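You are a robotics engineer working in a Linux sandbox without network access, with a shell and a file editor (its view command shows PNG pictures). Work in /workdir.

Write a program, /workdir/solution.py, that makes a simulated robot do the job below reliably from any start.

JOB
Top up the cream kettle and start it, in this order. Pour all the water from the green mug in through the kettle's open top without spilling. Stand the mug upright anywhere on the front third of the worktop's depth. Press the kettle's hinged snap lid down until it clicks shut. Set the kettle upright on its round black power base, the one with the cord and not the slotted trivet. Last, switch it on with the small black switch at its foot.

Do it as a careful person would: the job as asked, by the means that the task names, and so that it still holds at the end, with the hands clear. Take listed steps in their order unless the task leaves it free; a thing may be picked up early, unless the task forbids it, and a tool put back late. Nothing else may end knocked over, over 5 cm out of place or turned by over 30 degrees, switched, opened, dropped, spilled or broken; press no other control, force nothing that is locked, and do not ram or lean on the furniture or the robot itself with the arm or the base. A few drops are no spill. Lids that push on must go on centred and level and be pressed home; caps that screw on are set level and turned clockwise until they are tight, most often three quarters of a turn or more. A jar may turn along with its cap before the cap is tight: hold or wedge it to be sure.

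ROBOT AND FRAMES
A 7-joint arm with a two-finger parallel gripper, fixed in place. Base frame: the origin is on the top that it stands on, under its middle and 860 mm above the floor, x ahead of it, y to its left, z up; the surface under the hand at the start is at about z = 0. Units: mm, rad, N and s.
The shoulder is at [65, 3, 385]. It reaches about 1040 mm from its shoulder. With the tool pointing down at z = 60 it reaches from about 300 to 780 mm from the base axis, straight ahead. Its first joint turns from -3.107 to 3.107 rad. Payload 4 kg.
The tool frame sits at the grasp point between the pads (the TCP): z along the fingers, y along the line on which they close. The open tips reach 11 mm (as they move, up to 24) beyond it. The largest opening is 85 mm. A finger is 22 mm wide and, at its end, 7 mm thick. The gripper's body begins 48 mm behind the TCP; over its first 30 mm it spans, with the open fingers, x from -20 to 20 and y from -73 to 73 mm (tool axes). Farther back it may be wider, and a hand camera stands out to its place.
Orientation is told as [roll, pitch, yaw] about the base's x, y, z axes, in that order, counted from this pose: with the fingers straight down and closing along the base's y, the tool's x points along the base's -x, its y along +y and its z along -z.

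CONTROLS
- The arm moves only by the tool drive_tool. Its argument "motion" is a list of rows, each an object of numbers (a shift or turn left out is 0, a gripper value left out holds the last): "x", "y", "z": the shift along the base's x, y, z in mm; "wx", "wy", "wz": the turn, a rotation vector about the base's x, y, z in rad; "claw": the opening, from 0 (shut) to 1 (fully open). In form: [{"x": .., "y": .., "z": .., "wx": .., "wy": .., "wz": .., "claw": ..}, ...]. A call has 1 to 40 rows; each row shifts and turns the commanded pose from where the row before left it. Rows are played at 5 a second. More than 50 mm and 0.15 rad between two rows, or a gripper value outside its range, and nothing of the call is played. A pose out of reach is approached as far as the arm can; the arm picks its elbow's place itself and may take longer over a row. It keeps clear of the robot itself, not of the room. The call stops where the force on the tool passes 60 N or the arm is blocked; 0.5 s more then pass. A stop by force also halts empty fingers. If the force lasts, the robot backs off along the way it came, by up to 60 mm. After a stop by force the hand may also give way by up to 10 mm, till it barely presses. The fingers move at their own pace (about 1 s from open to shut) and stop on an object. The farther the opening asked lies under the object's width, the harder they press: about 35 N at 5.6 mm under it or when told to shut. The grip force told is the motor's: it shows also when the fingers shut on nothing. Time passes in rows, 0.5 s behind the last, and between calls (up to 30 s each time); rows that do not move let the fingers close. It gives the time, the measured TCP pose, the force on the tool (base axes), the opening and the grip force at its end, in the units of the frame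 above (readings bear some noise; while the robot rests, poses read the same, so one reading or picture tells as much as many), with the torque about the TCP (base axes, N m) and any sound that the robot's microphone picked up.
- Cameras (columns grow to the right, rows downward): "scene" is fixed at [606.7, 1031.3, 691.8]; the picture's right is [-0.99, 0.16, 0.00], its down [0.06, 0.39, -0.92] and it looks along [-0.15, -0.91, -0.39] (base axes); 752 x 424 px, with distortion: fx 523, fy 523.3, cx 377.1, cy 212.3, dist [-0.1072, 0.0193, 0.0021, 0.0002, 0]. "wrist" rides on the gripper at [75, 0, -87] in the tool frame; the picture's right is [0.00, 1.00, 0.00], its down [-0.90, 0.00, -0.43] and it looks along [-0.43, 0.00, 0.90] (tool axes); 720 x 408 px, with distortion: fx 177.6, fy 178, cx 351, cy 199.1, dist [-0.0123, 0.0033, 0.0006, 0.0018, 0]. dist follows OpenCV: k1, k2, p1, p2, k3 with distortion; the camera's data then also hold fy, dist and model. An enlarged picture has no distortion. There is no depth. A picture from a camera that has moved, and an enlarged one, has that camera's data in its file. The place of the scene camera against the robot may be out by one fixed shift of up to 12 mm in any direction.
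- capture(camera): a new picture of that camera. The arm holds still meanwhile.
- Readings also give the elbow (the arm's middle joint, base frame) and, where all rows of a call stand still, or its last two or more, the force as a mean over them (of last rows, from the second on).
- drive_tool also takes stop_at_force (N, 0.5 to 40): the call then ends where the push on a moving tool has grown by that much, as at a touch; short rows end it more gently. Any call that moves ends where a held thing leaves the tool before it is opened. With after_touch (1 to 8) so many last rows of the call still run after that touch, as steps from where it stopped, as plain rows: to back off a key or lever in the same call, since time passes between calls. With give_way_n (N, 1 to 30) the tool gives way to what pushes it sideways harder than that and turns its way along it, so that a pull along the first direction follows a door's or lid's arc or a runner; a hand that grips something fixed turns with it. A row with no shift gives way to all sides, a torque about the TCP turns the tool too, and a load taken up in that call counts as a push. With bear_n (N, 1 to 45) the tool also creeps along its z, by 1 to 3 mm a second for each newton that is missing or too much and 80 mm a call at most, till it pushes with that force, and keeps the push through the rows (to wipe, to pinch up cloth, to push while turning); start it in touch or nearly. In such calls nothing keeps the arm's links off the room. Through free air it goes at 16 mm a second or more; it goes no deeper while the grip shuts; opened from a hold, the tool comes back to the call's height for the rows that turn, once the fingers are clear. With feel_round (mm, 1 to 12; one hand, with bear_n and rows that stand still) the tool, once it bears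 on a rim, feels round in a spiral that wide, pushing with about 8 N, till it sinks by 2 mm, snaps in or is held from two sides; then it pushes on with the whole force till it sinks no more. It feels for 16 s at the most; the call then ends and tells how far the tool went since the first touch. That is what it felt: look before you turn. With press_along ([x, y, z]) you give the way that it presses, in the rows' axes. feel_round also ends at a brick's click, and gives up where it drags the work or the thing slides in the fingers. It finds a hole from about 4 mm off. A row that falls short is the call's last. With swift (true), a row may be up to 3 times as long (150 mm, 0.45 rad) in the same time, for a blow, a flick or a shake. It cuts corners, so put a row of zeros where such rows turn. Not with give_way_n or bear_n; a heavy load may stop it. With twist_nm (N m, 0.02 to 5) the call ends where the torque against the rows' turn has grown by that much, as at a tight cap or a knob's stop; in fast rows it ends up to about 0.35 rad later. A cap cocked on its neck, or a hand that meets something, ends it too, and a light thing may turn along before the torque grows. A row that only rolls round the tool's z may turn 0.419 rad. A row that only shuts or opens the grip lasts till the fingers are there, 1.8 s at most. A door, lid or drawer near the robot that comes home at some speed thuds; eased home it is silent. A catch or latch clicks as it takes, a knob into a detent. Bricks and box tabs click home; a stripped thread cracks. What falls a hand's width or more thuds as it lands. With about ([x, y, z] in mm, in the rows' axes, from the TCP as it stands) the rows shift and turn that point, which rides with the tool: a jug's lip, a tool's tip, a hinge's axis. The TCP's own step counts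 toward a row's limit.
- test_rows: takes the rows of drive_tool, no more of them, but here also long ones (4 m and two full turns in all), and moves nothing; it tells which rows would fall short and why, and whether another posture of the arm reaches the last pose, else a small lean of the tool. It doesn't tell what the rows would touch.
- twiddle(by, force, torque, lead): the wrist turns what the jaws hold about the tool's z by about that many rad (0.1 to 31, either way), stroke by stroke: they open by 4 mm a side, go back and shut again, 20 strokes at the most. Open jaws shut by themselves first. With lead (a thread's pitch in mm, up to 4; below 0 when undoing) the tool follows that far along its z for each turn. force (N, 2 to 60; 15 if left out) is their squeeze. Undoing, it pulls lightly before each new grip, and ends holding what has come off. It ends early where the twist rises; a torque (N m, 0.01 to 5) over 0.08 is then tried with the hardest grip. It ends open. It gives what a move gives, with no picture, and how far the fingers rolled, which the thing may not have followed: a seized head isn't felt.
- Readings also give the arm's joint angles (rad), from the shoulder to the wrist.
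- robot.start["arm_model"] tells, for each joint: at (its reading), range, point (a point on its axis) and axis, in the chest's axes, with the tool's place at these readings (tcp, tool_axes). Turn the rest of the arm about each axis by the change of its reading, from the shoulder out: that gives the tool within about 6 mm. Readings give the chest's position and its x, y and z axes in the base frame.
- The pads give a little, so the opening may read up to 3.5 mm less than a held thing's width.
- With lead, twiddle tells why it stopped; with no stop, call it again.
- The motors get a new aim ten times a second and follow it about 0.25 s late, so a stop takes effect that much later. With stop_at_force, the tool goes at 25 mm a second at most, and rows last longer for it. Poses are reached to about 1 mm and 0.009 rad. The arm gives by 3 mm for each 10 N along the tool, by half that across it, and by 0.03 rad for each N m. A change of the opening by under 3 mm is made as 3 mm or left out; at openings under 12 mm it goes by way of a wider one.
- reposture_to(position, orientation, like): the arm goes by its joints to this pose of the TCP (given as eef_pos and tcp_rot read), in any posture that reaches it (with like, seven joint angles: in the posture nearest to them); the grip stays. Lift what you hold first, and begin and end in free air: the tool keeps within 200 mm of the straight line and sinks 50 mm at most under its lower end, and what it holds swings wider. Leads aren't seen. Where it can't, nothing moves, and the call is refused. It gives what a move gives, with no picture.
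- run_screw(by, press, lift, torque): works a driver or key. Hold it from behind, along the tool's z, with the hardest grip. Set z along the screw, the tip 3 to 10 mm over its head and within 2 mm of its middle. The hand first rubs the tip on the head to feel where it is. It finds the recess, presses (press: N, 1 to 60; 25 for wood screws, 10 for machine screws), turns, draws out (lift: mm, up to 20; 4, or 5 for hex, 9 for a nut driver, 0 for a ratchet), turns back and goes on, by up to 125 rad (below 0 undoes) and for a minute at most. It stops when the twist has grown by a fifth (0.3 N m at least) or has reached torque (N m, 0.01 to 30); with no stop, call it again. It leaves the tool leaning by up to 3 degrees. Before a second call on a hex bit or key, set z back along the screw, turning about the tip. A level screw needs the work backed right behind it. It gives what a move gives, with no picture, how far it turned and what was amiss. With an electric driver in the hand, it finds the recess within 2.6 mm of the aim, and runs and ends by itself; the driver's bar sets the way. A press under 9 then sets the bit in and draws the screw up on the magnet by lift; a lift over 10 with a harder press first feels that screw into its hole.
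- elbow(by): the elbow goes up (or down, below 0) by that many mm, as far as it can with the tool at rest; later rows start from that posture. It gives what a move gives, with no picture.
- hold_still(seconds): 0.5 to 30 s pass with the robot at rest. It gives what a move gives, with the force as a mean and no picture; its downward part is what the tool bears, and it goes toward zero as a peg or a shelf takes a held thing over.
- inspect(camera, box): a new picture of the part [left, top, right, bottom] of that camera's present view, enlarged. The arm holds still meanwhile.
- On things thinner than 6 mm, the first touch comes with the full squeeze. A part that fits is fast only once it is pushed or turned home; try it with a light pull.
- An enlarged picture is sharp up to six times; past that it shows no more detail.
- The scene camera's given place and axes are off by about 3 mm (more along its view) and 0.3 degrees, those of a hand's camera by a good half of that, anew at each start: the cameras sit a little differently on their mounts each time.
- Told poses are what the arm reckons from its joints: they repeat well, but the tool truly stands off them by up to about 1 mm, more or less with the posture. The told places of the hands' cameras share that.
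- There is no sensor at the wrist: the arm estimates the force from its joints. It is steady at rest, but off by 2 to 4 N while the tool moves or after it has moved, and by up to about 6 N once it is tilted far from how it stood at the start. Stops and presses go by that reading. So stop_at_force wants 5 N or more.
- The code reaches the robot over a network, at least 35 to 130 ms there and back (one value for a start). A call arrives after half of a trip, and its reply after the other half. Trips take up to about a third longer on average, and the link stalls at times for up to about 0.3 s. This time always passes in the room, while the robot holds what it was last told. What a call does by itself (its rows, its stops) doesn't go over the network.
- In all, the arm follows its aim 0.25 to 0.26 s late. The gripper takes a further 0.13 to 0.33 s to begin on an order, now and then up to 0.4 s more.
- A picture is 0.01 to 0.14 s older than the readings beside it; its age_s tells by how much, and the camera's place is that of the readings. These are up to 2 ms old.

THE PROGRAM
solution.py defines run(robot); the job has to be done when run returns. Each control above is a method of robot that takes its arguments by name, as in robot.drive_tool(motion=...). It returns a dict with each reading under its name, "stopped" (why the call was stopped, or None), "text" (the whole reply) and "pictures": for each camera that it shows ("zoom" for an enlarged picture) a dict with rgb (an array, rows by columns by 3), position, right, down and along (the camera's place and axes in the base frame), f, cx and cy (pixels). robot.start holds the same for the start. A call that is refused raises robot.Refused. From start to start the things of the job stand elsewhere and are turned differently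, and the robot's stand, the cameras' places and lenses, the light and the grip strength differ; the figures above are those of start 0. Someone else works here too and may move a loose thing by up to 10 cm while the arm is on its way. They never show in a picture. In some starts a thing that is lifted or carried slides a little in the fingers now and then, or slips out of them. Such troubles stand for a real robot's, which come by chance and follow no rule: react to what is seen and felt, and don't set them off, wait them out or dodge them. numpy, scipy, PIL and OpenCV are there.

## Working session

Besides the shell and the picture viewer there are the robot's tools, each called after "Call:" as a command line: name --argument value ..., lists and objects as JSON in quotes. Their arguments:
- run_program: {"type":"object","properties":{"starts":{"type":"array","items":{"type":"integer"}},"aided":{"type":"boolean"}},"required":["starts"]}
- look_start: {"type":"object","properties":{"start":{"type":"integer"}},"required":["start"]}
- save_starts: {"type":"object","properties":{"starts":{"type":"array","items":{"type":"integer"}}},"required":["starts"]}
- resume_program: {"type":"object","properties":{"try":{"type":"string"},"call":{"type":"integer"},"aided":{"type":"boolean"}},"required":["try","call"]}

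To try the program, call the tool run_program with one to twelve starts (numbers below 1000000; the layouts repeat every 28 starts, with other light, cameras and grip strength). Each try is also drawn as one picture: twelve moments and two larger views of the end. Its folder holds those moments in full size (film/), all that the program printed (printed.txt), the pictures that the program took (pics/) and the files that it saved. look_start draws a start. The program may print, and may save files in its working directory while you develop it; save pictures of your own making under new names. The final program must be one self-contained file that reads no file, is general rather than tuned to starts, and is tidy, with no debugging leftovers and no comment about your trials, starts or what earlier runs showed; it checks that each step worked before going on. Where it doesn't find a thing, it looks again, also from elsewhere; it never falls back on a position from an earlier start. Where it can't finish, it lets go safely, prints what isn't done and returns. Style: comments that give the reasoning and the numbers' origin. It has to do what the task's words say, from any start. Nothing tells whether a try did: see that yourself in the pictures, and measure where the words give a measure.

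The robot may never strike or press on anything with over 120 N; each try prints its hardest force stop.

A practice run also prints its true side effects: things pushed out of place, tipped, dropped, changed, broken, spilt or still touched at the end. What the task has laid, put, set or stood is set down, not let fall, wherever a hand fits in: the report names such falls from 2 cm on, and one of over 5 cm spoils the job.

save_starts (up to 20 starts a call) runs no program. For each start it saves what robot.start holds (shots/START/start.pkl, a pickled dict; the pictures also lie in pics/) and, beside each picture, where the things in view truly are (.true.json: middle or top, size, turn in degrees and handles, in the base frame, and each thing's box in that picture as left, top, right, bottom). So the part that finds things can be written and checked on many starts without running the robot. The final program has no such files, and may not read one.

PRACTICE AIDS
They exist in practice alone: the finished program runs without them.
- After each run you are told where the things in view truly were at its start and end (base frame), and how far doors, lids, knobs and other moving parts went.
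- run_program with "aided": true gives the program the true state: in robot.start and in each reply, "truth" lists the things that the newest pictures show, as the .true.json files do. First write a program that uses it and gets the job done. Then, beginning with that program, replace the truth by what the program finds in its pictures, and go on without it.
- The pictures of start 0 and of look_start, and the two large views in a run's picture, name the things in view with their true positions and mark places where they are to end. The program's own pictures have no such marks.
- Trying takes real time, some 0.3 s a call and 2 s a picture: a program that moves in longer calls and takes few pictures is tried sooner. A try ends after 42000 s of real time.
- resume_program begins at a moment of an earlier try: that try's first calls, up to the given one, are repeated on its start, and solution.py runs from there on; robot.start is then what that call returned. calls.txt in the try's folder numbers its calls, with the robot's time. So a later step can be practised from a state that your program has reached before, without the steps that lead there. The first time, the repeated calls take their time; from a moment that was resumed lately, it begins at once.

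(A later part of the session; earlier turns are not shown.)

```bash
cd /workdir && dev/mk.sh log.py && cat dev/log.py dev/x_common.py && cat src/d_ways.py src/e_hand.py
```

```text
exec(open('/workdir/dev/tru.py').read())
def packed(p):
    p=dict(p); p['rgb']=cv2.imencode('.png',np.ascontiguousarray(p['rgb']))[1]; return p
class Tap:
    def __init__(s,r): s.r=r; s.got={}
    def capture(s,camera): s.got[camera]=s.r.capture(camera=camera); return s.got[camera]
    def inspect(s,**k):
        r=s.got['zoom']=s.r.inspect(**k); return r
_Eyes=Eyes
class Eyes(_Eyes):
    def __init__(s,robot,hand): s.spy=robot; super().__init__(Tap(robot),hand); s.robot.eyes=s; s.n=0; s.W=true_world(START); s.T={}
    def say(s,*a): print('   ',*a,file=s.spy.f,flush=True)
    def base_under(s,w):
        t=time.process_time(); p=super().base_under(w); s.told('under','base',w,p,t); return p
    def look(s,around=None):
        s.robot.got.pop('zoom',0); super().look(around); g=s.robot.got; s.T=merged(g['wrist'],g.get('zoom',g['scene'])); s.n+=1; h=s.hand
        s.rec=dict(pics={c:packed(g[c]['pictures'][c]) for c in g},tool=h.tool,q=h.q,width=h.width,T=s.T,calls=[],call=s.spy.n,by=[f.name for f in __import__('traceback').extract_stack()[-5:-1]],state=dict(whites=list(s.whites),mounts=list(s.mounts),shift=s.shift))
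        s.log(); s.say('LOOK',s.n,'call',s.spy.n,'>'.join(s.rec['by'][-3:]))
    def log(s,*c):
        if c: s.rec['calls'].append(c)
        pickle.dump(s.rec,open(f'look{s.n:02d}.pkl','wb'))
    def told(s,kind,name,w,p,t0,*x):
        g=getattr(w,name); t=truth_pose(s.T,name,g if kind=='in_hand' else None); m=s.match
        s.log(kind if kind!='watch' else 'find',name,g,w.lid,p,{k:v for k,v in w.__dict__.items() if k!='tall'},t)
        f=lambda a,b:'-' if a is None or b is None else '%s %s'%(gap_between(a,b)[0].round().astype(int),(gap_between(a,b)[1]/DEG).round().astype(int))
        if kind!='watch' or p is not g or m.quality<.1 and m.lengths.sum()>100 or t is not None and np.linalg.norm(place_of(t)-place_of(p))>8:
            s.say(kind,name,'at',None if p is None else place_of(p).round().astype(int),'chg',f(g,p),'ERR',f(t,p),'q %.2f'%m.quality,None if m.lengths is None else m.lengths.round().astype(int),'%.1fs'%(time.process_time()-t0),*x)
    def room(s,g):
        r=super().room(g); s.log('room',g,r); s.say('room',None if r is None else np.r_[place_of(inverse(s.W.room)@r)[:2],wrapped(yaw_of(r)-yaw_of(s.W.room))/DEG].round(1)); return r
    def find(s,name,w):
        t=time.process_time(); p,lid=super().find(name,w); s.told('find',name,w,p,t,'lid %.0f'%(lid/DEG)); return p,lid
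    def watch(s,name,w):
        t=time.process_time(); p=super().watch(name,w); s.told('watch',name,w,p,t); return p
    def in_hand(s,name,w):
        t=time.process_time(); p=super().in_hand(name,w); s.told('in_hand',name,w,p,t,'tilt',None if p is None else round(tilt_of(p)/DEG)); return p
_plan=best_way
def best_way(arm,world,ways,*a,**k):
    t=time.process_time(); p=_plan(arm,world,ways,*a,**k); print('    plan',sys._getframe(1).f_code.co_name,sys._getframe(2).f_code.co_name,p and '%.2f'%p.cost,'%.1fs'%(time.process_time()-t),file=SPY.f); return p
_Trouble=Trouble
class Trouble(_Trouble):
    def __init__(s,m): super().__init__(m); print('    TROUBLE',m,file=SPY.f,flush=True)
_run=run
def run(robot):
    global SPY
    SPY=Spy(robot); t=time.time()
    try: _run(SPY)
    finally: print('calls',SPY.n,'real %.0f cpu %.0f'%(time.time()-t,time.process_time())); SPY.f.close()

# ======== dev only
import os,re,sys,pickle,time,json
sys.path.insert(0,'/workdir/dev'); import truth as TR
np.set_printoptions(precision=2,suppress=True,linewidth=170)
START=int(re.search(r'start(\d+)',os.getcwd()).group(1))
def true_pose(t,off):
    y=t['yaw']*DEG; p=np.array(t['centre'])-off*heading(y); p[2]=0; return upright(p,y)
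def true_world(s):
    T=TR.things(s); c,U,V=TR.roomT(s); w=World()
    w.room=upright(c+8*U+9*V,np.arctan2(U[1],U[0])); w.mug=true_pose(T['mug'],19); w.kettle=true_pose(T['kettle'],31.33)
    b=np.array(T['kettle base']['top']); b[2]=0; w.base=upright(b,0)
    def tall(p):
        P=carried(inverse(w.room),p)*[1,1,0]
        d=np.minimum(to_line(P,np.array([[-330,-462,0],[-258,-453,0.]]))-47,to_line(P,np.array([[-330,-348,0],[-278,-358,0.]]))-47)
        d=np.minimum(d,np.minimum(to_line(P,np.array([[-410,-482,0],[-330,-462,0.]])),to_line(P,np.array([[-430,-320,0],[-330,-348,0.]])))-30)
        d=np.minimum(d,to_line(P,np.array([[-500,-450,0],[-505,-335,0.]]))-40)
        return np.minimum(d,300-np.abs(p-place_of(w.base))[...,:2].max(-1))
    w.tall=tall
    return w
def hp(t):
    z=t[:3,2]; return round(np.arctan2(z[1],z[0])/DEG),round(-np.arcsin(z[2])/DEG)
class Spy:
    """robot wrapper that keeps the truth and logs"""
    def __init__(s,r,verbose=True):
        s.r=r; s.start=dict(r.start); s.Refused=r.Refused; s.T={}; s.n=0; s.v=verbose; s.last={}; s.f=open('spy.txt','w')
        if 'arm_model' not in s.start:
            st=pickle.load(open(f'/workdir/shots/{START%28}/start.pkl','rb')); s.start['arm_model']=st['arm_model']
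        s.upd(r.start)
    def upd(s,r):
        ch=[]
        for t in r.get('truth',[]):
            if t['name']=='mug' and t['centre'][2]==628: continue
            if t['name'] not in ('mug','kettle','kettle lid','kettle switch','kettle base','kettle base cord','trivet','wooden board') or t['name']=='kettle base' and 'top' not in t: continue
            v=[t.get(k) for k in ('centre','top','yaw','tilt','now') if k in t]
            if t['name'] in('kettle lid','kettle switch'): v=round(t['now'])
            if s.last.get(t['name'],v)!=v: ch.append((t['name'].replace('kettle ',''),v))
            s.last[t['name']]=v; s.T[t['name']]=t
        return ch
    def __getattr__(s,name):
        f=getattr(s.r,name)
        def g(**k):
            r=f(**k); s.n+=1; ch=s.upd(r)
            if s.v and ('eef_pos' in r and (name!='reposture_to' or r['stopped']) or ch):
                print(' ',s.n,sys._getframe(3).f_code.co_name[:9],name[:5],*([r['time_s'],np.round(r['eef_pos']).astype(int),'F',np.round(r['wrist_force']).astype(int),'w',r['grip_width'],round(r['finger_force']),(r['stopped'] or '')[:60],r.get('heard','')] if 'eef_pos' in r else []),str(ch).replace('.0,',',').replace('.0]',']').replace("'",'') if ch else '',flush=True,file=s.f)
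            return r
        return g
# ---------------------------------------------------------------- ways to do each step
# Each function gives the costs of many ways and a function that makes the legs of some.

STAND_OFF = 90.0  # the hand stops this far short of a thing and looks at it again
HOVER = 25.0  # a carried thing's last stop over the place where it is set down
OVER_LID, OVER_CLUTTER = 335.0, CLUTTER + 40  # carrying heights; the open lid's top is at 305
GRIP_WIDTH = {"mug": 2 * MUG_RADIUS, "kettle": 2 * KETTLE_HANDLE_RADIUS, "cord": 5.5}
OPENING = {"mug": FULL_OPENING, "kettle": 46.0, "cord": 26.0}  # some 10 mm beside a handle or cord
CORD_FREE = 18.0  # an opening that lets the cord go
WEIGHT = {"mug": 6.0, "kettle": 15.0}  # with their water, as the arm feels them
CAMERA = np.array([75, 0, -87.0])  # the wrist camera's place in the tool's frame


def slanted(turn, dip):
    """The direction with this heading that points down by this angle."""
    return times(np.cos(dip), heading(turn)) - times(np.sin(dip), UP)


def at_height(t, z):
    return raised(t, z - t[..., 2, 3])


def across(start, spot, swing, z, steps=9):
    """Paths of an upright thing at the height z to a spot, turning by swing on the way."""
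    share = np.linspace(0, 1, steps)
    places = place_of(start) + times(share, (spot - place_of(start))[..., None, :])
    return at_height(upright(places, yaw_of(start) + swing[:, None] * share), z)


def swings(start, yaw, long_way):
    """The turn from a pose's yaw to another yaw, the short or the long way round."""
    swing = wrapped(yaw - yaw_of(start))
    return swing - long_way * np.sign(swing) * 2 * np.pi


def taking(grip, name):
    """The legs on which the open hand comes to a grip along its fingers."""
    return [Leg(chain(backed(grip, STAND_OFF)), OPENING[name]),
            Leg(chain(backed(grip, STAND_OFF / 2), grip), OPENING[name], 6, (name,))]


def leaving(grip, name):
    return [Leg(chain(grip, backed(grip, STAND_OFF), steps=2), OPENING[name], 6, (name,))]


def holding(path, grip, name, margin=10.0, on=None):
    """The leg on which the hand carries a thing along a path of that thing."""
    load = (MUG_BALLS if name == "mug" else KETTLE_BALLS, inverse(grip), (name, on))
    return [Leg(path @ grip[..., None, :, :], GRIP_WIDTH[name] + 16 * (name == "kettle"), margin, (name,),
                load, 0.0 if on else WEIGHT[name])]


def view_ways(points, steep, chance):
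    """Poses from which the wrist camera sees these points, the more `steep` the more from
    right above. The fingers leave it free from 20 degrees over their line to 30 under it."""
    middle = points.mean(0) * [1, 1, 0]
    toward = bearing(middle)
    short, aside, z, dip, roll = choices([0, 70, 140, 220, 300], [-100, 0, 100], [430, 510, 590],
                                         np.arange(45, 91, 15) * DEG, np.array([0, 90, -90, 180]) * DEG)
    eyes = carried(upright(middle, toward), np.column_stack([-short, aside, z]))
    cameras = aimed(eyes, slanted(toward, dip), heading(toward) + UP) @ upright((0, 0, 0), roll)
    x, y, far = np.moveaxis(carried(inverse(cameras), points), -1, 0)
    seen = (np.abs(np.arctan2(x, far) + 5 * DEG) < 25 * DEG) & (np.abs(y) < 1.5 * far)
    cost = (3 * (1 - seen.mean(1)) + steep * np.hypot(short, aside) / z + z / 1000 + 0.05 * np.abs(roll)
            + RANDOM.uniform(0, chance, len(z)))
    return cost, lambda i: [Leg(chain(cameras[i] @ pose(-CAMERA)), FULL_OPENING, 45)]


def front_spots(world, away_from, apart):
    """Places along the middle of the front third, the better the farther from a thing."""
    x, y = choices(np.arange(-700, -160, 30), -DEPTH / 6 + np.array([-35, 0, 35]))
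    spots = carried(world.room, np.column_stack([x, y, 0 * x]))
    crowded = np.maximum(apart - np.linalg.norm(spots - place_of(away_from), axis=1), 0)
    return spots, crowded / 150 + np.abs(y + DEPTH / 6) / 200


def mug_grips(turn, dip, z, short):
    """Tool poses in the mug's frame across its middle, if the mug leaves room for them."""
    grips = backed(aimed(times(z, UP), slanted(turn, dip), heading(turn) + UP), short)
    handle = least_gap(lambda p: to_line(p, MUG_HANDLE), grips, finger_balls(80)) - MUG_HANDLE_RADIUS
    return grips[np.minimum(least_gap(to_mug, grips, PALM_BALLS), handle) > 4.5]


# To pour, the hand comes almost level with the mug's handle beyond the fingertips. It holds
# the mug at half its height, 5 mm short of its axis so that the palm clears the rim.
# Where there is no room for that, it comes more steeply and has to hold it higher.
POUR_GRIPS = np.concatenate([
    mug_grips(*choices(np.arange(-50, 51, 10) * DEG, np.array([14, 22]) * DEG, [48], [5])),
    mug_grips(*choices(np.r_[-50:51:20, 150:211:20] * DEG, np.array([36, 52]) * DEG, [64], [5]))])
TOP_GRIPS = mug_grips(*choices(np.r_[-45:46:15, 135:226:15] * DEG, np.array([55, 70, 85]) * DEG, [66], [0]))

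# The lip's height over the kettle's rim at each tilt, so that the mug's wall and foot clear
# the rim by 15 mm. Water first runs back along the wall, so the lip starts past the middle.
POUR_TILT = np.array([0, 15, 30, 45, 60, 75, 90, 102, 114]) * DEG
POUR_HEIGHT = np.array([122, 118, 106, 88, 66, 44, 26, 20, 20])
POUR_AHEAD = np.array([10, 10, 12, 14, 14, 12, 7, 1, -5])


def pouring(middle, lip, toward):
    """The mug's poses as it tilts over the point of its rim at the angle `lip`."""
    middle, lip, toward = (np.asarray(v)[:, None] for v in (middle, lip, toward))
    where = middle + times(POUR_AHEAD, heading(toward)) + times(POUR_HEIGHT, UP)
    tilt = turned(times(POUR_TILT, heading(toward + np.pi / 2)))
    return (pose(where, tilt) @ upright((0, 0, 0), toward - lip)
            @ pose(-MUG_RADIUS * heading(lip) - MUG_HEIGHT * UP))


def pour_ways(world, mug, held=None):
    """From the mug's pose to the end of the pour. The open lid often forces the mug higher.
    Water that meets a finger or the handle is thrown about, so the lip keeps from both."""
    grips = POUR_GRIPS if held is None else held[None]
    which, aside, toward, extra, shy = choices(
        range(len(grips)), np.arange(-52.5, 53, 15) * DEG, np.arange(0, 360, 10) * DEG,
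        [5, 35, 65, 100, 115], [0, 8])
    which = which.astype(int)
    lip = wrapped(bearing(grips[which, :, 2]) + aside)
    swing = swings(mug, toward - lip, 0)
    cost = (extra / 110 + shy / 40 + 0.6 * (aside / (60 * DEG)) ** 4 + 0.1 * np.abs(swing)
            + np.maximum(60 - np.abs(lip) / DEG, 0) / 50 + 0.5 * (grips[which, 2, 2] < -0.5))
    middle = carried(world.kettle, times(-shy, EX) + times(KETTLE_HEIGHT + extra, UP))

    def legs(i):
        grip, pour = grips[which[i]], pouring(middle[i], lip[i], toward[i])
        over = across(mug, place_of(pour[:, 0]), swing[i], OVER_LID)
        lift = taking(mug @ grip, "mug") + holding(
            chain(raised(mug, HOVER), over[:, 0], steps=4), grip, "mug")
        return (lift if held is None else []) + holding(over, grip, "mug") + holding(
            np.concatenate([chain(over[:, -1], pour[:, 0], steps=2), pour[:, 1:]], 1), grip, "mug", 12)

    return np.where(np.abs(lip) > 39 * DEG, cost, np.inf), legs


def down_ways(world, name, thing, grip, hold, here):
    """From a thing's pose in the air to a place on the front third, and off it. The place is
    well away from the other thing, or, with `here`, right below if that is free."""
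    spots, cost = front_spots(world, world.kettle if name == "mug" else world.mug, 380)
    if here and world.on_front_third(thing, 6 + (MUG_RADIUS if name == "mug" else KETTLE_FOOT)):
        spots, cost = np.vstack([spots, place_of(thing)]), np.r_[cost + 1, 0]
    which, swing, z = choices(range(len(spots)), np.arange(-240, 241, 15) * DEG,
                              np.unique(np.maximum(thing[2, 3], [HOVER, OVER_CLUTTER, OVER_LID])))
    which = which.astype(int)

    def legs(i):
        over = across(thing, spots[which[i]], swing[i], z[i, None], 13)
        down = chain(over[:, -1], at_height(over[:, -1], HOVER), steps=4)
        return (holding(chain(thing, over[:, 0], steps=3)[:, 1:], hold, name, 0, "top")
                + holding(over, hold, name, 5) + holding(down, hold, name, 5)
                + leaving(at_height(over[:, -1], 0) @ grip, name))

    return cost[which] + 0.08 * np.abs(swing) + (z - thing[2, 3]) / 200, legs


def shift_ways(world, name, goal):
    """To stand the mug or the kettle at a goal from where it can be taken for its step.
    The mug is lifted from above; the kettle is drawn over the worktop."""
    thing = getattr(world, name)
    grips, costs, z = ((TOP_GRIPS, 1 + TOP_GRIPS[:, 2, 2], HOVER) if name == "mug"
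                       else (DRAW_GRIPS, DRAW_COSTS, 0))
    which, long_way = choices(range(len(grips)), [0, 1]).astype(int)
    grip, swing = grips[which], swings(thing, yaw_of(goal), long_way)

    def legs(i):
        path = across(thing, place_of(goal), swing[i], z, 13)
        return (taking(thing @ grip[i], name) + holding(path[:, 1:], grip[i], name, 5, "top")
                + leaving(goal @ grip[i], name))

    return np.where(np.abs(swing) < 230 * DEG, costs[which] + 0.2 * np.abs(swing), np.inf), legs


def pointing(lean, toward, roll):
    """Poses of the shut hand, leaning to point toward a heading, that have the lowest part of
    the fingertips at the origin: the middle of their end, of an edge, or a corner."""
    tools = aimed((0, 0, 0), slanted(toward, np.pi / 2 - lean), heading(toward) + UP) @ upright((0, 0, 0), roll)
    corners = carried(tools, np.array([[x, y, tip_reach(0)] for x in (-10, 10) for y in (-6, 6)]))
    weight = np.exp(-corners[..., 2:] / 1.5)
    lowest = (weight * corners).sum(1) / weight.sum(1)
    lowest[:, 2] = corners[..., 2].min(1)
    return pose(-lowest) @ tools


def pressing(spot, hands, touch):
    """The legs on which the fingertips come to a spot and straight down on it."""
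    on = pose(spot) @ hands
    return [Leg(chain(backed(raised(on, 20), STAND_OFF)), 0), Leg(chain(raised(on, 20)), 0, 7),
            Leg(chain(raised(on, -4)), 0, 4, (touch,))]


def lid_ways(world):
    """The fingertips sweep the open lid over by its knob; a lid that lies on its catch they
    press straight down on its knob, since a push from the side would slide the kettle."""
    lean, toward, roll = choices(np.array([6, 18, 30, 42, 54]) * DEG, np.arange(0, 360, 20) * DEG,
                                 np.array([0, 90, -90]) * DEG)
    hands = pointing(lean, toward, roll)
    knob = carried(lid_frame(world.lid), KNOB[None])[0]
    behind, swept, knob = carried(world.kettle, knob + np.array([[42, 0, -4], [-50, 0, -4], [0, 0, 0]]))

    def legs(i):
        if world.lid < LID_OPEN / 2:
            return pressing(knob, hands[i], "lid")
        start = pose(behind) @ hands[i]
        return [Leg(chain(backed(start, STAND_OFF)), 0), Leg(chain(start), 0, 10),
                Leg(chain(pose(swept) @ hands[i]), 0, 10, ("lid",))]

    return lean ** 2 + 0.15 * np.abs(roll), legs


def switch_ways(world):
    """The hand leans in from outside, so that it clears the kettle's body and handle."""
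    lean, aside, roll = choices(np.array([12, 24, 36]) * DEG, np.arange(-60, 61, 30) * DEG,
                                np.array([0, 90, -90, 180]) * DEG)
    paddle = world.kettle @ switch_frame()
    hands = pointing(lean, yaw_of(paddle) + np.pi + aside, roll)
    return (lean ** 2 + 0.1 * np.abs(aside) + 0.15 * np.abs(roll),
            lambda i: pressing(carried(paddle, PRESS_POINT[None])[0], hands[i], "switch"))


def off_cord(tools):
    """A freed cord lies on the lower pad, which would drag it; so the hand leaves almost level."""
    out = pose(-50 * slanted(bearing(tools[..., 2]), 12 * DEG)) @ tools
    return chain(tools, out, backed(out, 60), steps=2)


def cord_ways(world, rim):
    """To pinch a cord that runs from the base's far rim across it to the plug, 50 mm along,
    where a finger fits under it, and to lead it round till it is 45 degrees from the plug. It
    is taut, so the pinch may get no farther from the plug. The base turns along and is drawn
    a little to that side, so the side away from the trivet is better."""
    lean, toward, flip, twist, side = choices(
        np.arange(18, 61, 6) * DEG, np.arange(0, 360, 10) * DEG, [-1, 1], [0, 0.15, 0.3, 0.4, 0.5], [-1, 1])
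    middle, plug, share = place_of(world.base), world.plug(), np.linspace(0, 1, 9)
    sweep = side * ((side * (bearing(plug - middle) - bearing(rim - middle))) % (2 * np.pi) - 45 * DEG)
    turns = bearing(rim - middle) + times(sweep, share)
    cords = middle + times(BASE_RADIUS - 10 * share, heading(turns)) + times(rim[2], UP) - plug
    spots = plug + times(np.minimum(np.linalg.norm(cords, axis=-1), np.linalg.norm(rim - plug) - 50), unit(cords))
    spots[..., 2] = np.maximum(spots[..., 2], 42)
    hands = backed(aimed((0, 0, 0), slanted(toward, np.pi / 2 - lean), times(flip, plug - rim)), 12)

    def legs(i):
        path = upright(spots[i], times(twist[i] * sweep[i], share)) @ hands[i, None]
        return [Leg(chain(backed(path[:, 0], STAND_OFF), path[:, 0], steps=2), OPENING["cord"], 3, ("top",)),
                Leg(path, GRIP_WIDTH["cord"], 3, ("top",)),
                Leg(off_cord(path[:, -1]), CORD_FREE, 2, ("top",))]

    return lean ** 2 + (np.cos(turns[:, 4] - yaw_of(world.room)) < 0), legs


def draw_grips():
    """Tool poses in the kettle's frame that pinch the top bar of its handle from above, and
    their costs. Those that lean over the lid or aside reach a handle by the wall. The knob is
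    no hold, since a pull on it undoes the lid's catch."""
    dip, lean, side = choices(np.arange(55, 126, 10) * DEG, np.array([0, -18, 18, -36, 36]) * DEG, [-1, 1])
    grips = about([0, 0, 180], times(lean, EX)) @ aimed([98, 0, 184], slanted(0 * dip, dip), times(side, EX))
    lid = least_gap(lambda p: to_lid(p, 0), grips, hand_balls(OPENING["kettle"]))
    return grips[lid > 5], (1 + grips[:, 2, 2] + np.abs(lean))[lid > 5]


def squared(holds):
    """The pads' edges bear the handle's upright bar at two points, and the kettle can roll about
    the line through them. Once it has swung, its weight pulls it on round with each slide. This
    gives the holds in which it has rolled back: the fingers square to the handle's plane, but
    for the 5 degrees by which the bar leans."""
    x, y, z = np.moveaxis(holds[..., :3, 2], -1, 0)
    swing = np.sign(y) * np.arctan2(x + 5 * DEG * z, np.abs(y))
    return about(place_of(holds), times(swing, UP - EX / 2)) @ holds


def wrench_grips():
    """Tool poses in the kettle's frame with one finger inside the upright bar of the handle
    and one outside it, since pads on the bar's sides would let the 1.5 kg swing down between
    them. They hold as low as the arm allows at each dip, so the bar has some way to slide."""
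    dip, z = np.array([[13, 16, 19, 23, 30], [118, 112, 108, 104, 104]])
    grips = [aimed(125 * EX + times(z, UP), slanted(side * 90 * DEG, dip * DEG), UP) for side in (-1, 1)]
    return backed(squared(np.concatenate(grips)), 2)


def wedged(grips, angle):
    """Such grips, rolled so far that the pads' edges wedge the bar and bear the kettle level."""
    return grips @ upright((0, 0, 0), angle * np.sign(grips[..., 1, 2]))


def wedge_width(angle):
    return GRIP_WIDTH["kettle"] / np.cos(angle) + FINGER_WIDTH * np.tan(angle)


def wedge_at(width):
    """The wedge's angle, from how far the bar holds the pads apart."""
    angles = np.linspace(0, 50 * DEG, 26)
    return np.interp(width, wedge_width(angles), angles)


(DRAW_GRIPS, DRAW_COSTS), WRENCH_GRIPS = draw_grips(), wrench_grips()
BASE_YAWS = np.arange(0, 360, 5) * DEG


def base_yaw_costs(arm, world):
    """How well the kettle's handle and switch are clear, and the switch can be pressed, for
    each turn of the kettle on its base."""
    costs = []
    for yaw in BASE_YAWS:
        there = world.but(kettle=upright(place_of(world.base) + BASE_SEAT * UP, yaw), lid=0)
        room = least_gap(lambda p: there.distance(p, ("kettle",)), there.kettle, KETTLE_JUTS)
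        cost, legs = switch_ways(there)
        press = spare_room(arm, there, legs(np.arange(len(cost)))) if room > 5 else np.zeros(1)
        costs.append(2 / (1 + (press > 0).sum()) + 4 / room if (press > 0).any() else np.inf)
    return np.array(costs)


def kettle_ways(world, yaw_costs, kettle, grips, holds, taken=False):
    """From the kettle's pose to the base, and off its handle. `grips` are the hand's poses
    on the standing kettle, `holds` those on the hanging one."""
    which, yaw, long_way = choices(range(len(grips)), range(len(BASE_YAWS)), [0, 1]).astype(int)
    swing = swings(kettle, BASE_YAWS[yaw], long_way)
    dip = -np.arcsin(grips[which, 2, 2])
    cost = yaw_costs[yaw] + 0.1 * np.abs(swing) + 1.6 * np.abs(dip - 19 * DEG)
    # Where the base is close under the plug, the wide foot comes down in front of that.
    above = place_of(world.base) + OVER_CLUTTER * UP
    above += world.room[:3, 1] * np.clip(KETTLE_FOOT + 25 - world.distance(above, ("clutter", "kettle")), 0, 25)

    def legs(i):
        grip, hold = grips[which[i]], holds[which[i]]
        over = across(kettle, above, swing[i], OVER_CLUTTER, 13)
        seated = upright(place_of(world.base) + BASE_SEAT * UP, BASE_YAWS[yaw[i]])
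        lift = taking(kettle @ grip, "kettle") + holding(
            chain(raised(kettle, HOVER), over[:, 0], steps=2), hold, "kettle", 6)
        down = holding(chain(over[:, -1], raised(seated, 2 * HOVER), steps=2)[:, 1:], hold, "kettle", 4)
        return (([] if taken else lift) + holding(over, hold, "kettle", 6) + down
                + [Leg(chain(seated @ hold), OPENING["kettle"], 6, ("kettle",))]
                + leaving(seated @ grip, "kettle"))

    return np.where(np.abs(swing) < 260 * DEG, cost, np.inf), legs


def goals(world, name):
    """Where to stand a thing that can't be taken where it is, the likeliest first. The hand
    has most room for the mug from the open front, and for the kettle with its handle toward
    the arm; a handle that is by the wall may have to be turned to the back first."""
    other, best_out, yaws = ((world.kettle, 330, [-130, -90, -50]) if name == "mug"
                             else (world.mug, 600, [-150, -168, 175, -60]))
    thing, (spots, cost) = getattr(world, name), front_spots(world, other, 330)
    cost += np.linalg.norm(spots - place_of(thing), axis=1) / 300
    cost += np.maximum(np.abs(np.linalg.norm(spots[:, :2] - [60, 0], axis=1) - best_out) - 40, 0) / 80
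    which, yaw = choices(range(len(spots)), np.array(yaws) * DEG + yaw_of(world.room))
    cost = cost[which.astype(int)] + 0.15 * np.abs(swings(thing, yaw, 0))
    order = np.argsort(cost + RANDOM.uniform(0, 0.4, len(cost)))[:40]
    return upright(spots[which[order].astype(int)], yaw[order])
# ---------------------------------------------------------------- the robot's controls

FINGERS_DOWN = np.diag([-1.0, 1, -1])  # the tool's axes at roll, pitch and yaw 0
ROW_TIME, MOST_ROWS = 0.2, 40


class Hand:
    """Moves in terms of poses, and keeps the latest readings."""

    def __init__(self, robot):
        self.robot, self.arm, self.clicks = robot, Arm(robot.start), 0
        self.note(robot.start)

    def note(self, reply):
        turn = Rotation.from_euler("xyz", reply["tcp_rot"]).as_matrix()
        self.tool = pose(reply["eef_pos"], turn @ FINGERS_DOWN)
        self.q, self.width = np.array(reply["joint angles"]), reply["grip_width"]
        self.squeeze, self.stopped = reply["finger_force"], reply.get("stopped")
        self.clicks += str(reply.get("heard")).count("click")

    def wait(self, seconds=0.5):
        self.note(self.robot.hold_still(seconds=seconds))

    def open_to(self, width):
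        self.note(self.robot.drive_tool(motion=[{"claw": width / FULL_OPENING}]))

    def glide(self, path, speed=150.0, swing=0.5, **options):
        """Along the poses, at no more than these mm and rad a second, easing in and out.
        Rows count from the measured pose, which makes up for the arm's sag under a load.
        Tells whether the end was reached."""
        path = np.concatenate([self.tool[None], np.reshape(path, (-1, 4, 4))])
        shift, turn = (np.linalg.norm(v, axis=-1) for v in gap_between(path[:-1], path[1:]))
        due = np.r_[0, np.cumsum(np.maximum(shift / speed, turn / swing) / ROW_TIME + 1e-6)]
        calls = int(np.ceil(due[-1] / (MOST_ROWS - 3)))
        count = int(np.ceil(due[-1] / calls)) + 2
        ease = np.minimum(3, np.minimum(np.arange(count) + 1, count - np.arange(count)))
        for call in range(calls):
            at = np.interp((call + np.r_[0, np.cumsum(ease)] / ease.sum()) * due[-1] / calls,
                           due, np.arange(len(path)))
            before = np.minimum(at.astype(int), len(path) - 2)
            poses = part_way(path[before], path[before + 1], at - before)
            rows = np.concatenate(gap_between(poses[:-1], poses[1:]), 1).tolist()
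            self.note(self.robot.drive_tool(
                motion=[dict(zip(("x", "y", "z", "wx", "wy", "wz"), row)) for row in rows], **options))
            if self.stopped:
                return False
        return True

    def move(self, path, *pace, **options):
        """A glide on which nothing should be met."""
        goal = np.reshape(path, (-1, 4, 4))[-1]
        if not self.glide(path, *pace, **options):
            raise Trouble(f"a move was stopped: {self.stopped}")
        if np.linalg.norm(place_of(goal) - place_of(self.tool)) > 12:
            raise Trouble("a move fell short")

    def travel(self, world, posture, goal):
        """By the joints to a posture, in hops so short that the arm keeps to the route."""
        route = find_route(self.arm, world, self.q, posture, max(self.width, 0))
        for a, b in zip(route, route[1:]):
            for q in np.linspace(a, b, 2 + int(np.abs(b - a).max() / 0.6))[1:]:
                tool = self.arm.forward(q)[0]
                turn = Rotation.from_matrix(tool[:3, :3] @ FINGERS_DOWN).as_euler("xyz")
                self.note(self.robot.reposture_to(
                    position=place_of(tool).tolist(), orientation=turn.tolist(), like=q.tolist()))
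                if self.stopped:
                    raise Trouble(f"the arm was stopped on its way: {self.stopped}")
        if np.linalg.norm(place_of(goal) - place_of(self.tool)) > 2:
            self.move(goal)
```

```bash
cd /workdir && cat src/h_job.py
```

```text
# ---------------------------------------------------------------- the job

TRIES = 10  # for each step
BLUR = (5.0, 4 * DEG)  # the mug's pose in the hand is measured no better than this
# A thing that shifts or turns more than this in the fingers is gripped anew.
SLID = {"mug": (12.0, 13 * DEG), "kettle": (14.0, 9 * DEG)}
MOVED = (10.0, 10 * DEG)  # a thing that is farther than this from its place needs a new plan
# The kettle's 1.8 N m are borne by the pads' edges, with its handle wedged aslant between them.
# The weaker the squeeze (N), the farther apart they have to be, or no friction is left to keep
# the kettle from sliding and swinging. These angles call for about half of that friction.
SQUEEZES, WEDGES = [20, 26], np.array([40, 35]) * DEG
WEDGE_BITE = 5.5  # gives up to 30 N; a harder squeeze would close the wedge and tip the kettle back


def differ(a, b, limits):
    return any(np.linalg.norm(gap) > limit for gap, limit in zip(gap_between(a, b), limits))


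class Job:
    def __init__(self, robot):
        self.hand, self.world = Hand(robot), World()
        self.arm, self.eyes = self.hand.arm, Eyes(robot, self.hand)
        self.held = None  # the name of what is in the hand
        self.grip = self.hold = None  # the tool's pose in that thing's frame: as taken, and now
        self.wedge = None  # the angle of the kettle's handle between the pads, while it is lifted
        self.strength = SQUEEZES[0]  # the fingers' squeeze, as felt on the last thing
        self.trail = None  # the path by which the hand came near to a thing
        self.setbacks = 0  # in the present step

    # ------------------------------------------------------------ looking

    def look(self, *needed):
        """Measures the hold and the things named anew, and notes if another thing has moved."""
        world, eyes, lifted = self.world, self.eyes, {}
        if self.held and self.lost():
            raise Trouble(f"the {self.held} has slipped out")
        eyes.look(self.in_air() if self.held == "kettle" else None)
        if self.held:
            thing = eyes.in_hand(self.held, world.but(**{self.held: self.in_air()}))
            if thing is None:
                raise Trouble(f"the {self.held} is not seen in the hand")
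            hold, lifted = inverse(thing) @ self.hand.tool, {self.held: thing}
            if self.held == "kettle" or differ(hold, self.hold, BLUR):
                self.hold = hold
        for name in ("mug", "kettle", "base"):
            if name in needed:
                found, world.lid = eyes.find(name, world)
                if found is None:
                    raise Trouble(f"the {name} is not seen standing anywhere")
                setattr(world, name, found)
            elif name != self.held and getattr(world, name) is not None:
                setattr(world, name, eyes.watch(name, world.but(**lifted)))
        if self.over_base(lifted.get("kettle", world.kettle), 30):
            world.base = eyes.base_under(world.but(**lifted))

    def view(self, points, steep):
        """With each setback, the place to look from is picked more freely."""
        self.go(self.plan(view_ways(points, steep, 0.15 + 0.3 * self.setbacks), "look"), FULL_OPENING)

    def survey(self, *needed):
        """From above the front third, finds the worktop's corner and the things named."""
        world, eyes = self.world, self.eyes
        if world.room is None:
            eyes.look()
            world.room = eyes.room(None)
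        if world.room is None:
            # Turning about the upright is safe wherever the hand is.
            self.hand.move(about(place_of(self.hand.tool), 50 * DEG * UP) @ self.hand.tool)
            raise Trouble("the worktop's corner is not seen")
        self.view(carried(world.room, choices([-600, -400, -200, 0], [-DEPTH / 3, 0], [0, 150]).T), 0.6)
        eyes.look()
        closer = eyes.room(world.room)
        world.room = world.room if closer is None else closer
        self.look(*needed)

    def find_base(self):
        """From above the back of the worktop, then from right above the base."""
        world = self.world
        self.view(carried(world.room, choices([-550, -300, -50], [-700, -400], [0]).T), 0.6)
        self.look("base")
        aslant = self.eyes.pictures[0]
        self.view(ring(190, 0, 12, place_of(world.base)), 3)
        self.look("base")
        world.tall = self.eyes.tall(world, [aslant, self.eyes.pictures[0]])

    # ------------------------------------------------------------ moving

    def plan(self, ways, what, from_here=False):
        plan = best_way(self.arm, self.world, ways, self.hand.q if from_here else None, self.hand.q)
        if plan is None:
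            raise Trouble(f"there is no clear way to {what}")
        return plan

    def go(self, plan, opening):
        self.hand.travel(self.world, plan.posture, plan.paths[0][0])
        if abs(self.hand.width - opening) > 3:
            self.hand.open_to(opening)

    def come_to(self, name, plan, opening):
        """To the start of a plan. Gives its paths, mended for where the thing is now seen."""
        planned = getattr(self.world, name)
        self.go(plan, opening)
        self.look(name)
        seen = getattr(self.world, name)
        if differ(planned, seen, MOVED):
            raise Trouble(f"the {name} has been moved")
        return [seen @ inverse(planned) @ path for path in plan.paths]

    def retreat(self):
        """Back along the trail, from the point of it where the hand is."""
        trail, self.trail = self.trail, None
        if trail is not None:
            shift, turn = (np.linalg.norm(v, axis=-1) for v in gap_between(trail, self.hand.tool))
            self.hand.move(trail[max(np.argmin(shift + 200 * turn) - 1, 0)::-1], 100, 0.4)

    def in_air(self):
        """The pose of what is held."""
        if self.wedge is not None:
            # What the bar prises open beyond the hand's roll, the kettle tips forward by.
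            wedge = wedge_at(self.hand.width)
            self.hold = about(place_of(self.hold), (wedge - self.wedge) * EY) @ self.hold
            self.wedge = wedge
        return self.hand.tool @ inverse(self.hold)

    def grasp(self, name, paths):
        hand = self.hand
        self.trail = np.concatenate(paths[:2])
        hand.move(paths[0])
        hand.move(paths[1], stop_at_force=12)
        hand.open_to(0)
        if abs(hand.width - GRIP_WIDTH[name]) > 6:
            hand.open_to(OPENING[name])
            raise Trouble(f"the fingers did not close on the {name}")
        self.grip = self.hold = inverse(getattr(self.world, name)) @ hand.tool
        self.held, self.trail, self.strength = name, None, hand.squeeze

    def carry(self, place, yaw, *pace):
        """The held thing to an upright pose."""
        self.in_air()
        self.hand.move(upright(place, yaw) @ self.hold, *pace)

    def lost(self):
        return self.hand.width < GRIP_WIDTH[self.held] - 8 or self.hand.squeeze < 3

    def square_up(self):
        """So that the next move lets a lifted kettle roll back from any swing."""
        if self.wedge is not None:
            self.hold = squared(self.hold)

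    def check_hold(self, may_slide=False):
        self.look()
        self.square_up()
        turn, shift = np.linalg.norm((self.hold - self.grip)[:3, 2:], axis=0)  # of the fingers' line
        if not may_slide and np.greater((shift, turn), SLID[self.held]).any():
            raise Trouble(f"the {self.held} has slid in the fingers")

    def set_down(self, z):
        """Straight down till what is below takes the weight. At 8 mm a second the stop's lag
        of a quarter second adds 2 mm, which the arm's give turns into some 10 N."""
        thing = self.in_air()
        goal = upright(place_of(thing), yaw_of(thing))
        if thing[2, 3] > z + 14:
            self.hand.move(at_height(goal, z + 14) @ self.hold, 25, stop_at_force=9)
        if self.hand.glide(at_height(goal, z - 20) @ self.hold, 8, stop_at_force=7):
            raise Trouble(f"the {self.held} met nothing to stand on")
        self.let_go(z)

    def let_go(self, z):
        """The kettle's handle may have slid or tipped in the fingers, so they first go back
        to their place on it; else the inner one could hook its bend."""
        name, hand, thing = self.held, self.hand, self.in_air()
        thing = at_height(upright(place_of(thing), yaw_of(thing)), z)
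        setattr(self.world, name, thing)
        if self.wedge is not None:
            hand.open_to(max(OPENING[name] + 10, hand.width + 8))
            hand.glide(thing @ self.grip, 25, 0.3)
        hand.open_to(OPENING[name])
        self.held = self.wedge = None
        self.trail = chain(backed(hand.tool, STAND_OFF), hand.tool, steps=6)[0]
        hand.move(self.trail[0], stop_at_force=10)
        self.trail = None

    def put_down(self, here):
        """On the front third. What has to be lifted first may settle anew in the fingers, so
        the rest of the way is planned again after that."""
        name = self.held
        for _ in range(2):
            self.square_up()
            grip = self.hold if self.wedge is None else self.grip
            lift, *paths = self.plan(down_ways(self.world, name, self.in_air(), grip, self.hold, here),
                                     f"put the {name} down", True).paths
            rise = lift[-1, 2, 3] - self.hand.tool[2, 3]
            self.hand.move(lift, 60, 0.4)
            if rise < HOVER:
                break
            self.look()
        self.hand.move(paths[0], 100, 0.4)
        with suppress(Trouble):  # what is not seen has to feel its way down from here
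            self.look()
            thing = self.in_air()
            if thing[2, 3] > 2 * HOVER:
                self.carry(place_of(at_height(thing, HOVER)), yaw_of(thing), 100, 0.4)
                self.look()
        self.set_down(0)

    def shift(self, name, goal, plan):
        paths = self.come_to(name, plan, OPENING[name])
        self.grasp(name, paths)
        if name == "mug":
            self.hand.move(raised(self.hand.tool, HOVER), 40)
            self.check_hold()
            self.hand.move(paths[2], 80)
            self.check_hold(may_slide=True)
            self.set_down(0)
        else:
            # With its handle raised a little, the kettle rides on the far edge of its foot
            # and can't be pulled over.
            self.hand.move(raised(np.concatenate([self.hand.tool[None], paths[2]]), 6), 50, 0.3)
            self.hand.move(paths[2][-1], 15)
            self.let_go(0)
        self.look(name)

    def make_ready(self, name, ways_in, limit):
        """Gives a plan for a step. Where none costs less than the limit, first stands the thing
        where one is better; the limit eases with each place weighed and each shift made."""
        world, arm = self.world, self.arm
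        for limit, patience in ((limit, 8), (limit + 0.7, 40), (np.inf, 40)):
            best, better = best_way(arm, world, ways_in(world), near=self.hand.q, patience=patience), None
            for rank, goal in enumerate(goals(world, name)):
                if best and best.cost < limit + 0.08 * rank:
                    break
                shift = best_way(arm, world, shift_ways(world, name, goal), near=self.hand.q, patience=3)
                then = world.but(**{name: goal})
                step = shift and best_way(arm, then, ways_in(then), patience=6)
                if step and not (best and best.cost < step.cost + 0.3):
                    best, better = step, (goal, shift)
            if better:
                self.shift(name, *better)
            elif best:
                return best
        raise Trouble(f"there is no clear way to take the {name}")

    def press(self, paths, forces):
        """Presses with growing force till a click comes. The arm gives by up to 5 mm for each
        10 N, so it aims that much deeper; the last push is a plain one, of some 50 N."""
        hand = self.hand
        self.trail = np.concatenate(paths[:2])
        hand.move(self.trail, 80)
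        for force in forces + [None]:
            hand.glide(raised(paths[2], -25), 8, **({"stop_at_force": force} if force else {}))
            hand.glide(paths[1], 40)  # this only unloads the arm, where no stop has done so
            hand.move(paths[1], 40)
            if hand.clicks:
                break
        self.retreat()

    def free_hand(self):
        """Draws back from where it went wrong, and puts down what is held."""
        self.retreat()
        if self.held and self.lost():
            self.held = self.wedge = None
            self.hand.move(raised(backed(self.hand.tool, STAND_OFF), 20), 50)
        if self.held:
            with suppress(Trouble):
                self.look()
            thing, stood = self.in_air(), getattr(self.world, self.held)
            if self.held == "kettle" and self.over_base(thing):
                self.set_down(BASE_SEAT)
            elif np.linalg.norm(place_of(thing) - place_of(raised(stood, HOVER / 2))) < 45:
                self.set_down(stood[2, 3])
            else:
                self.put_down(here=True)

    def give_up(self):
        """If no free place is in reach, what is held is lowered till it rests, right where it is."""
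        try:
            self.free_hand()
        except Trouble:
            if self.held:
                self.hand.glide(at_height(self.hand.tool, 0), 12, stop_at_force=WEIGHT[self.held] + 3)
                self.let_go(max(self.in_air()[2, 3], 0))

    # ------------------------------------------------------------ the steps

    def pour(self):
        world, hand = self.world, self.hand
        if world.lid < LID_OPEN / 2:
            raise Trouble("the lid is not open")
        plan = self.make_ready("mug", lambda w: pour_ways(w, w.mug), 1.9)
        paths = self.come_to("mug", plan, FULL_OPENING)
        self.grasp("mug", paths)
        hand.move(paths[2][0], 40)
        self.check_hold()
        hand.move(paths[2][1:], 120)
        self.check_hold()
        for _ in range(TRIES):
            kettle, hold = world.kettle, self.hold
            over, tilt = self.plan(pour_ways(world, self.in_air(), hold), "pour", True).paths
            hand.move(over, 120, 0.4)
            self.check_hold()
            if not (differ(kettle, world.kettle, MOVED) or differ(hold, self.hold, (8, 8 * DEG))):
                break
        else:
            raise Trouble("the kettle does not stay in its place")
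        # No water comes up to 45 degrees, so there is time for a last look.
        self.trail, wet = tilt, 3 + np.searchsorted(POUR_TILT, 45 * DEG)
        hand.move(tilt[:wet], 100, 20 * DEG)
        self.check_hold()
        if differ(kettle, world.kettle, MOVED):
            raise Trouble("the kettle has been moved")
        hand.move(tilt[wet:], 100, 20 * DEG)
        hand.wait(2.5)
        self.look()
        if tilt_of(self.in_air()) < 102 * DEG:
            raise Trouble("the mug was not tipped far enough to be empty")

    def stand_mug(self):
        self.retreat()
        if self.held:
            self.look()
            self.put_down(here=False)
        self.look("mug")
        if not self.world.on_front_third(self.world.mug, MUG_RADIUS):
            for goal in goals(self.world, "mug"):
                plan = best_way(self.arm, self.world, shift_ways(self.world, "mug", goal), patience=3)
                if plan:
                    self.shift("mug", goal, plan)
                    return self.stand_mug()
            raise Trouble("the mug can't be brought to the front third")

    def shut_lid(self):
        world, hand = self.world, self.hand
        if world.lid > LID_OPEN / 2 and not hand.clicks:
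            paths = self.come_to("kettle", self.plan(lid_ways(world), "push the lid over"), 0)
            self.trail = np.concatenate(paths[:2])
            hand.move(self.trail, 80)
            hand.move(paths[2], stop_at_force=10)
            self.trail = None
            hand.move(raised(backed(hand.tool, 40), 20))
            self.look("kettle")
            if world.lid > LID_OPEN / 2:
                raise Trouble("the lid did not fall")
        if not hand.clicks:
            self.press(self.come_to("kettle", self.plan(lid_ways(world), "press the lid"), 0), [18, 38])
        if not hand.clicks:
            raise Trouble("the lid did not click")
        world.lid = 0

    def clear_base(self):
        """A cord that lies across the base would keep the kettle off its seat."""
        hand = self.hand
        self.find_base()
        cord = self.eyes.cord(self.world)
        if cord is not None:
            plan = self.plan(cord_ways(self.world, cord), "take the cord off the base")
            self.go(plan, OPENING["cord"])
            self.trail = plan.paths[0]
            hand.move(self.trail, 25, stop_at_force=8)
            hand.open_to(0)
            if hand.width > GRIP_WIDTH["cord"] / 2:
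                hand.glide(plan.paths[1], 25, stop_at_force=15)
            hand.open_to(CORD_FREE)
            self.trail = None
            hand.move(off_cord(hand.tool), 20)
            self.find_base()
            if self.eyes.cord(self.world) is not None:
                raise Trouble("the cord still lies across the base")

    def over_base(self, kettle, within=10):
        """The seat leaves the kettle 5 mm of play, and each is measured to about 2 mm."""
        base = self.world.base
        return base is not None and np.hypot(*place_of(inverse(base) @ kettle)[:2]) < within

    def seated(self):
        return self.over_base(self.world.kettle) and tilt_of(self.world.kettle) < 1.5 * DEG

    def seat_kettle(self):
        if not self.seated():
            self.lift_onto_base()

    def lift_onto_base(self):
        world, hand = self.world, self.hand
        perched = self.over_base(world.kettle, BASE_RADIUS + KETTLE_FOOT)
        if not perched:
            self.clear_base()
        yaw_costs = base_yaw_costs(self.arm, world)
        wedge = np.interp(self.strength, SQUEEZES, WEDGES)

        def ways_in(world):
            return kettle_ways(world, yaw_costs, world.kettle, WRENCH_GRIPS, wedged(WRENCH_GRIPS, wedge))

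        plan = self.plan(ways_in(world), "lift the kettle") if perched else self.make_ready("kettle", ways_in, 1.1)
        paths = self.come_to("kettle", plan, OPENING["kettle"])
        self.grasp("kettle", paths)
        self.hold, self.wedge = wedged(self.grip, wedge), wedge
        hand.open_to(wedge_width(wedge))
        hand.move(world.kettle @ self.hold, 20, 0.4)
        hand.open_to(wedge_width(wedge) - WEDGE_BITE)
        hand.move(raised(hand.tool, 18), 20)
        self.check_hold()
        self.carry(place_of(at_height(world.kettle, OVER_CLUTTER)), yaw_of(world.kettle), 80)
        # The kettle settles in the fingers as it travels, so the way is planned anew
        # half way there and again over the base. Beyond the start, on is safer than back.
        self.trail = hand.tool[None]
        for stage, end in enumerate((7, None, None)):
            hold = self.hold
            self.check_hold(may_slide=stage > 0)
            ways = kettle_ways(world, yaw_costs, self.in_air(), self.grip[None], self.hold[None], True)
            over, down = self.plan(ways, "reach the base", True).paths[:2]
            self.trail = np.concatenate([self.trail @ inverse(hold) @ self.hold, over[:end]])
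            hand.move(over[:end], 100, 0.35)
        self.trail = np.concatenate([self.trail, down])
        hand.move(down, 50, 0.2)
        self.trail = None
        self.look()
        self.carry(place_of(world.base) + (BASE_SEAT + HOVER) * UP, yaw_of(self.in_air()), 50, 0.2)
        self.set_down(BASE_SEAT)
        self.look("kettle")
        if not self.seated():
            raise Trouble("the kettle does not sit on its base")

    def switch_on(self):
        """The switch latches with one click. If the kettle rides on the base's rim, it springs
        back with another."""
        world, hand = self.world, self.hand
        if hand.clicks > 1 or not self.seated():
            self.lift_onto_base()
            hand.clicks = 0
        if not hand.clicks:
            self.press(self.come_to("kettle", self.plan(switch_ways(world), "press the switch"), 0), [12, 25, 38])
        if hand.clicks != 1:
            raise Trouble("the switch did not stay down")


def run(robot):
    job = Job(robot)
    steps = [("pour the water", job.pour, ("mug", "kettle")), ("stand the mug", job.stand_mug, ("mug",)),
             ("shut the lid", job.shut_lid, ("kettle",)),
             ("set the kettle on its base", job.seat_kettle, ("kettle",)),
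             ("switch it on", job.switch_on, ("kettle",))]
    for done, (what, step, things) in enumerate(steps):
        job.hand.clicks = 0
        for job.setbacks in range(TRIES):
            try:
                if job.setbacks or not done:
                    job.free_hand()
                    job.survey(*things)
                step()
                break
            except (Trouble, robot.Refused) as trouble:
                print(f"Trying to {what}: {trouble}.")
        else:
            with suppress(Trouble, robot.Refused):
                job.give_up()
            print("Not done:", "; ".join(what for what, _, _ in steps[done:]))
            return
    print("Done.")
```

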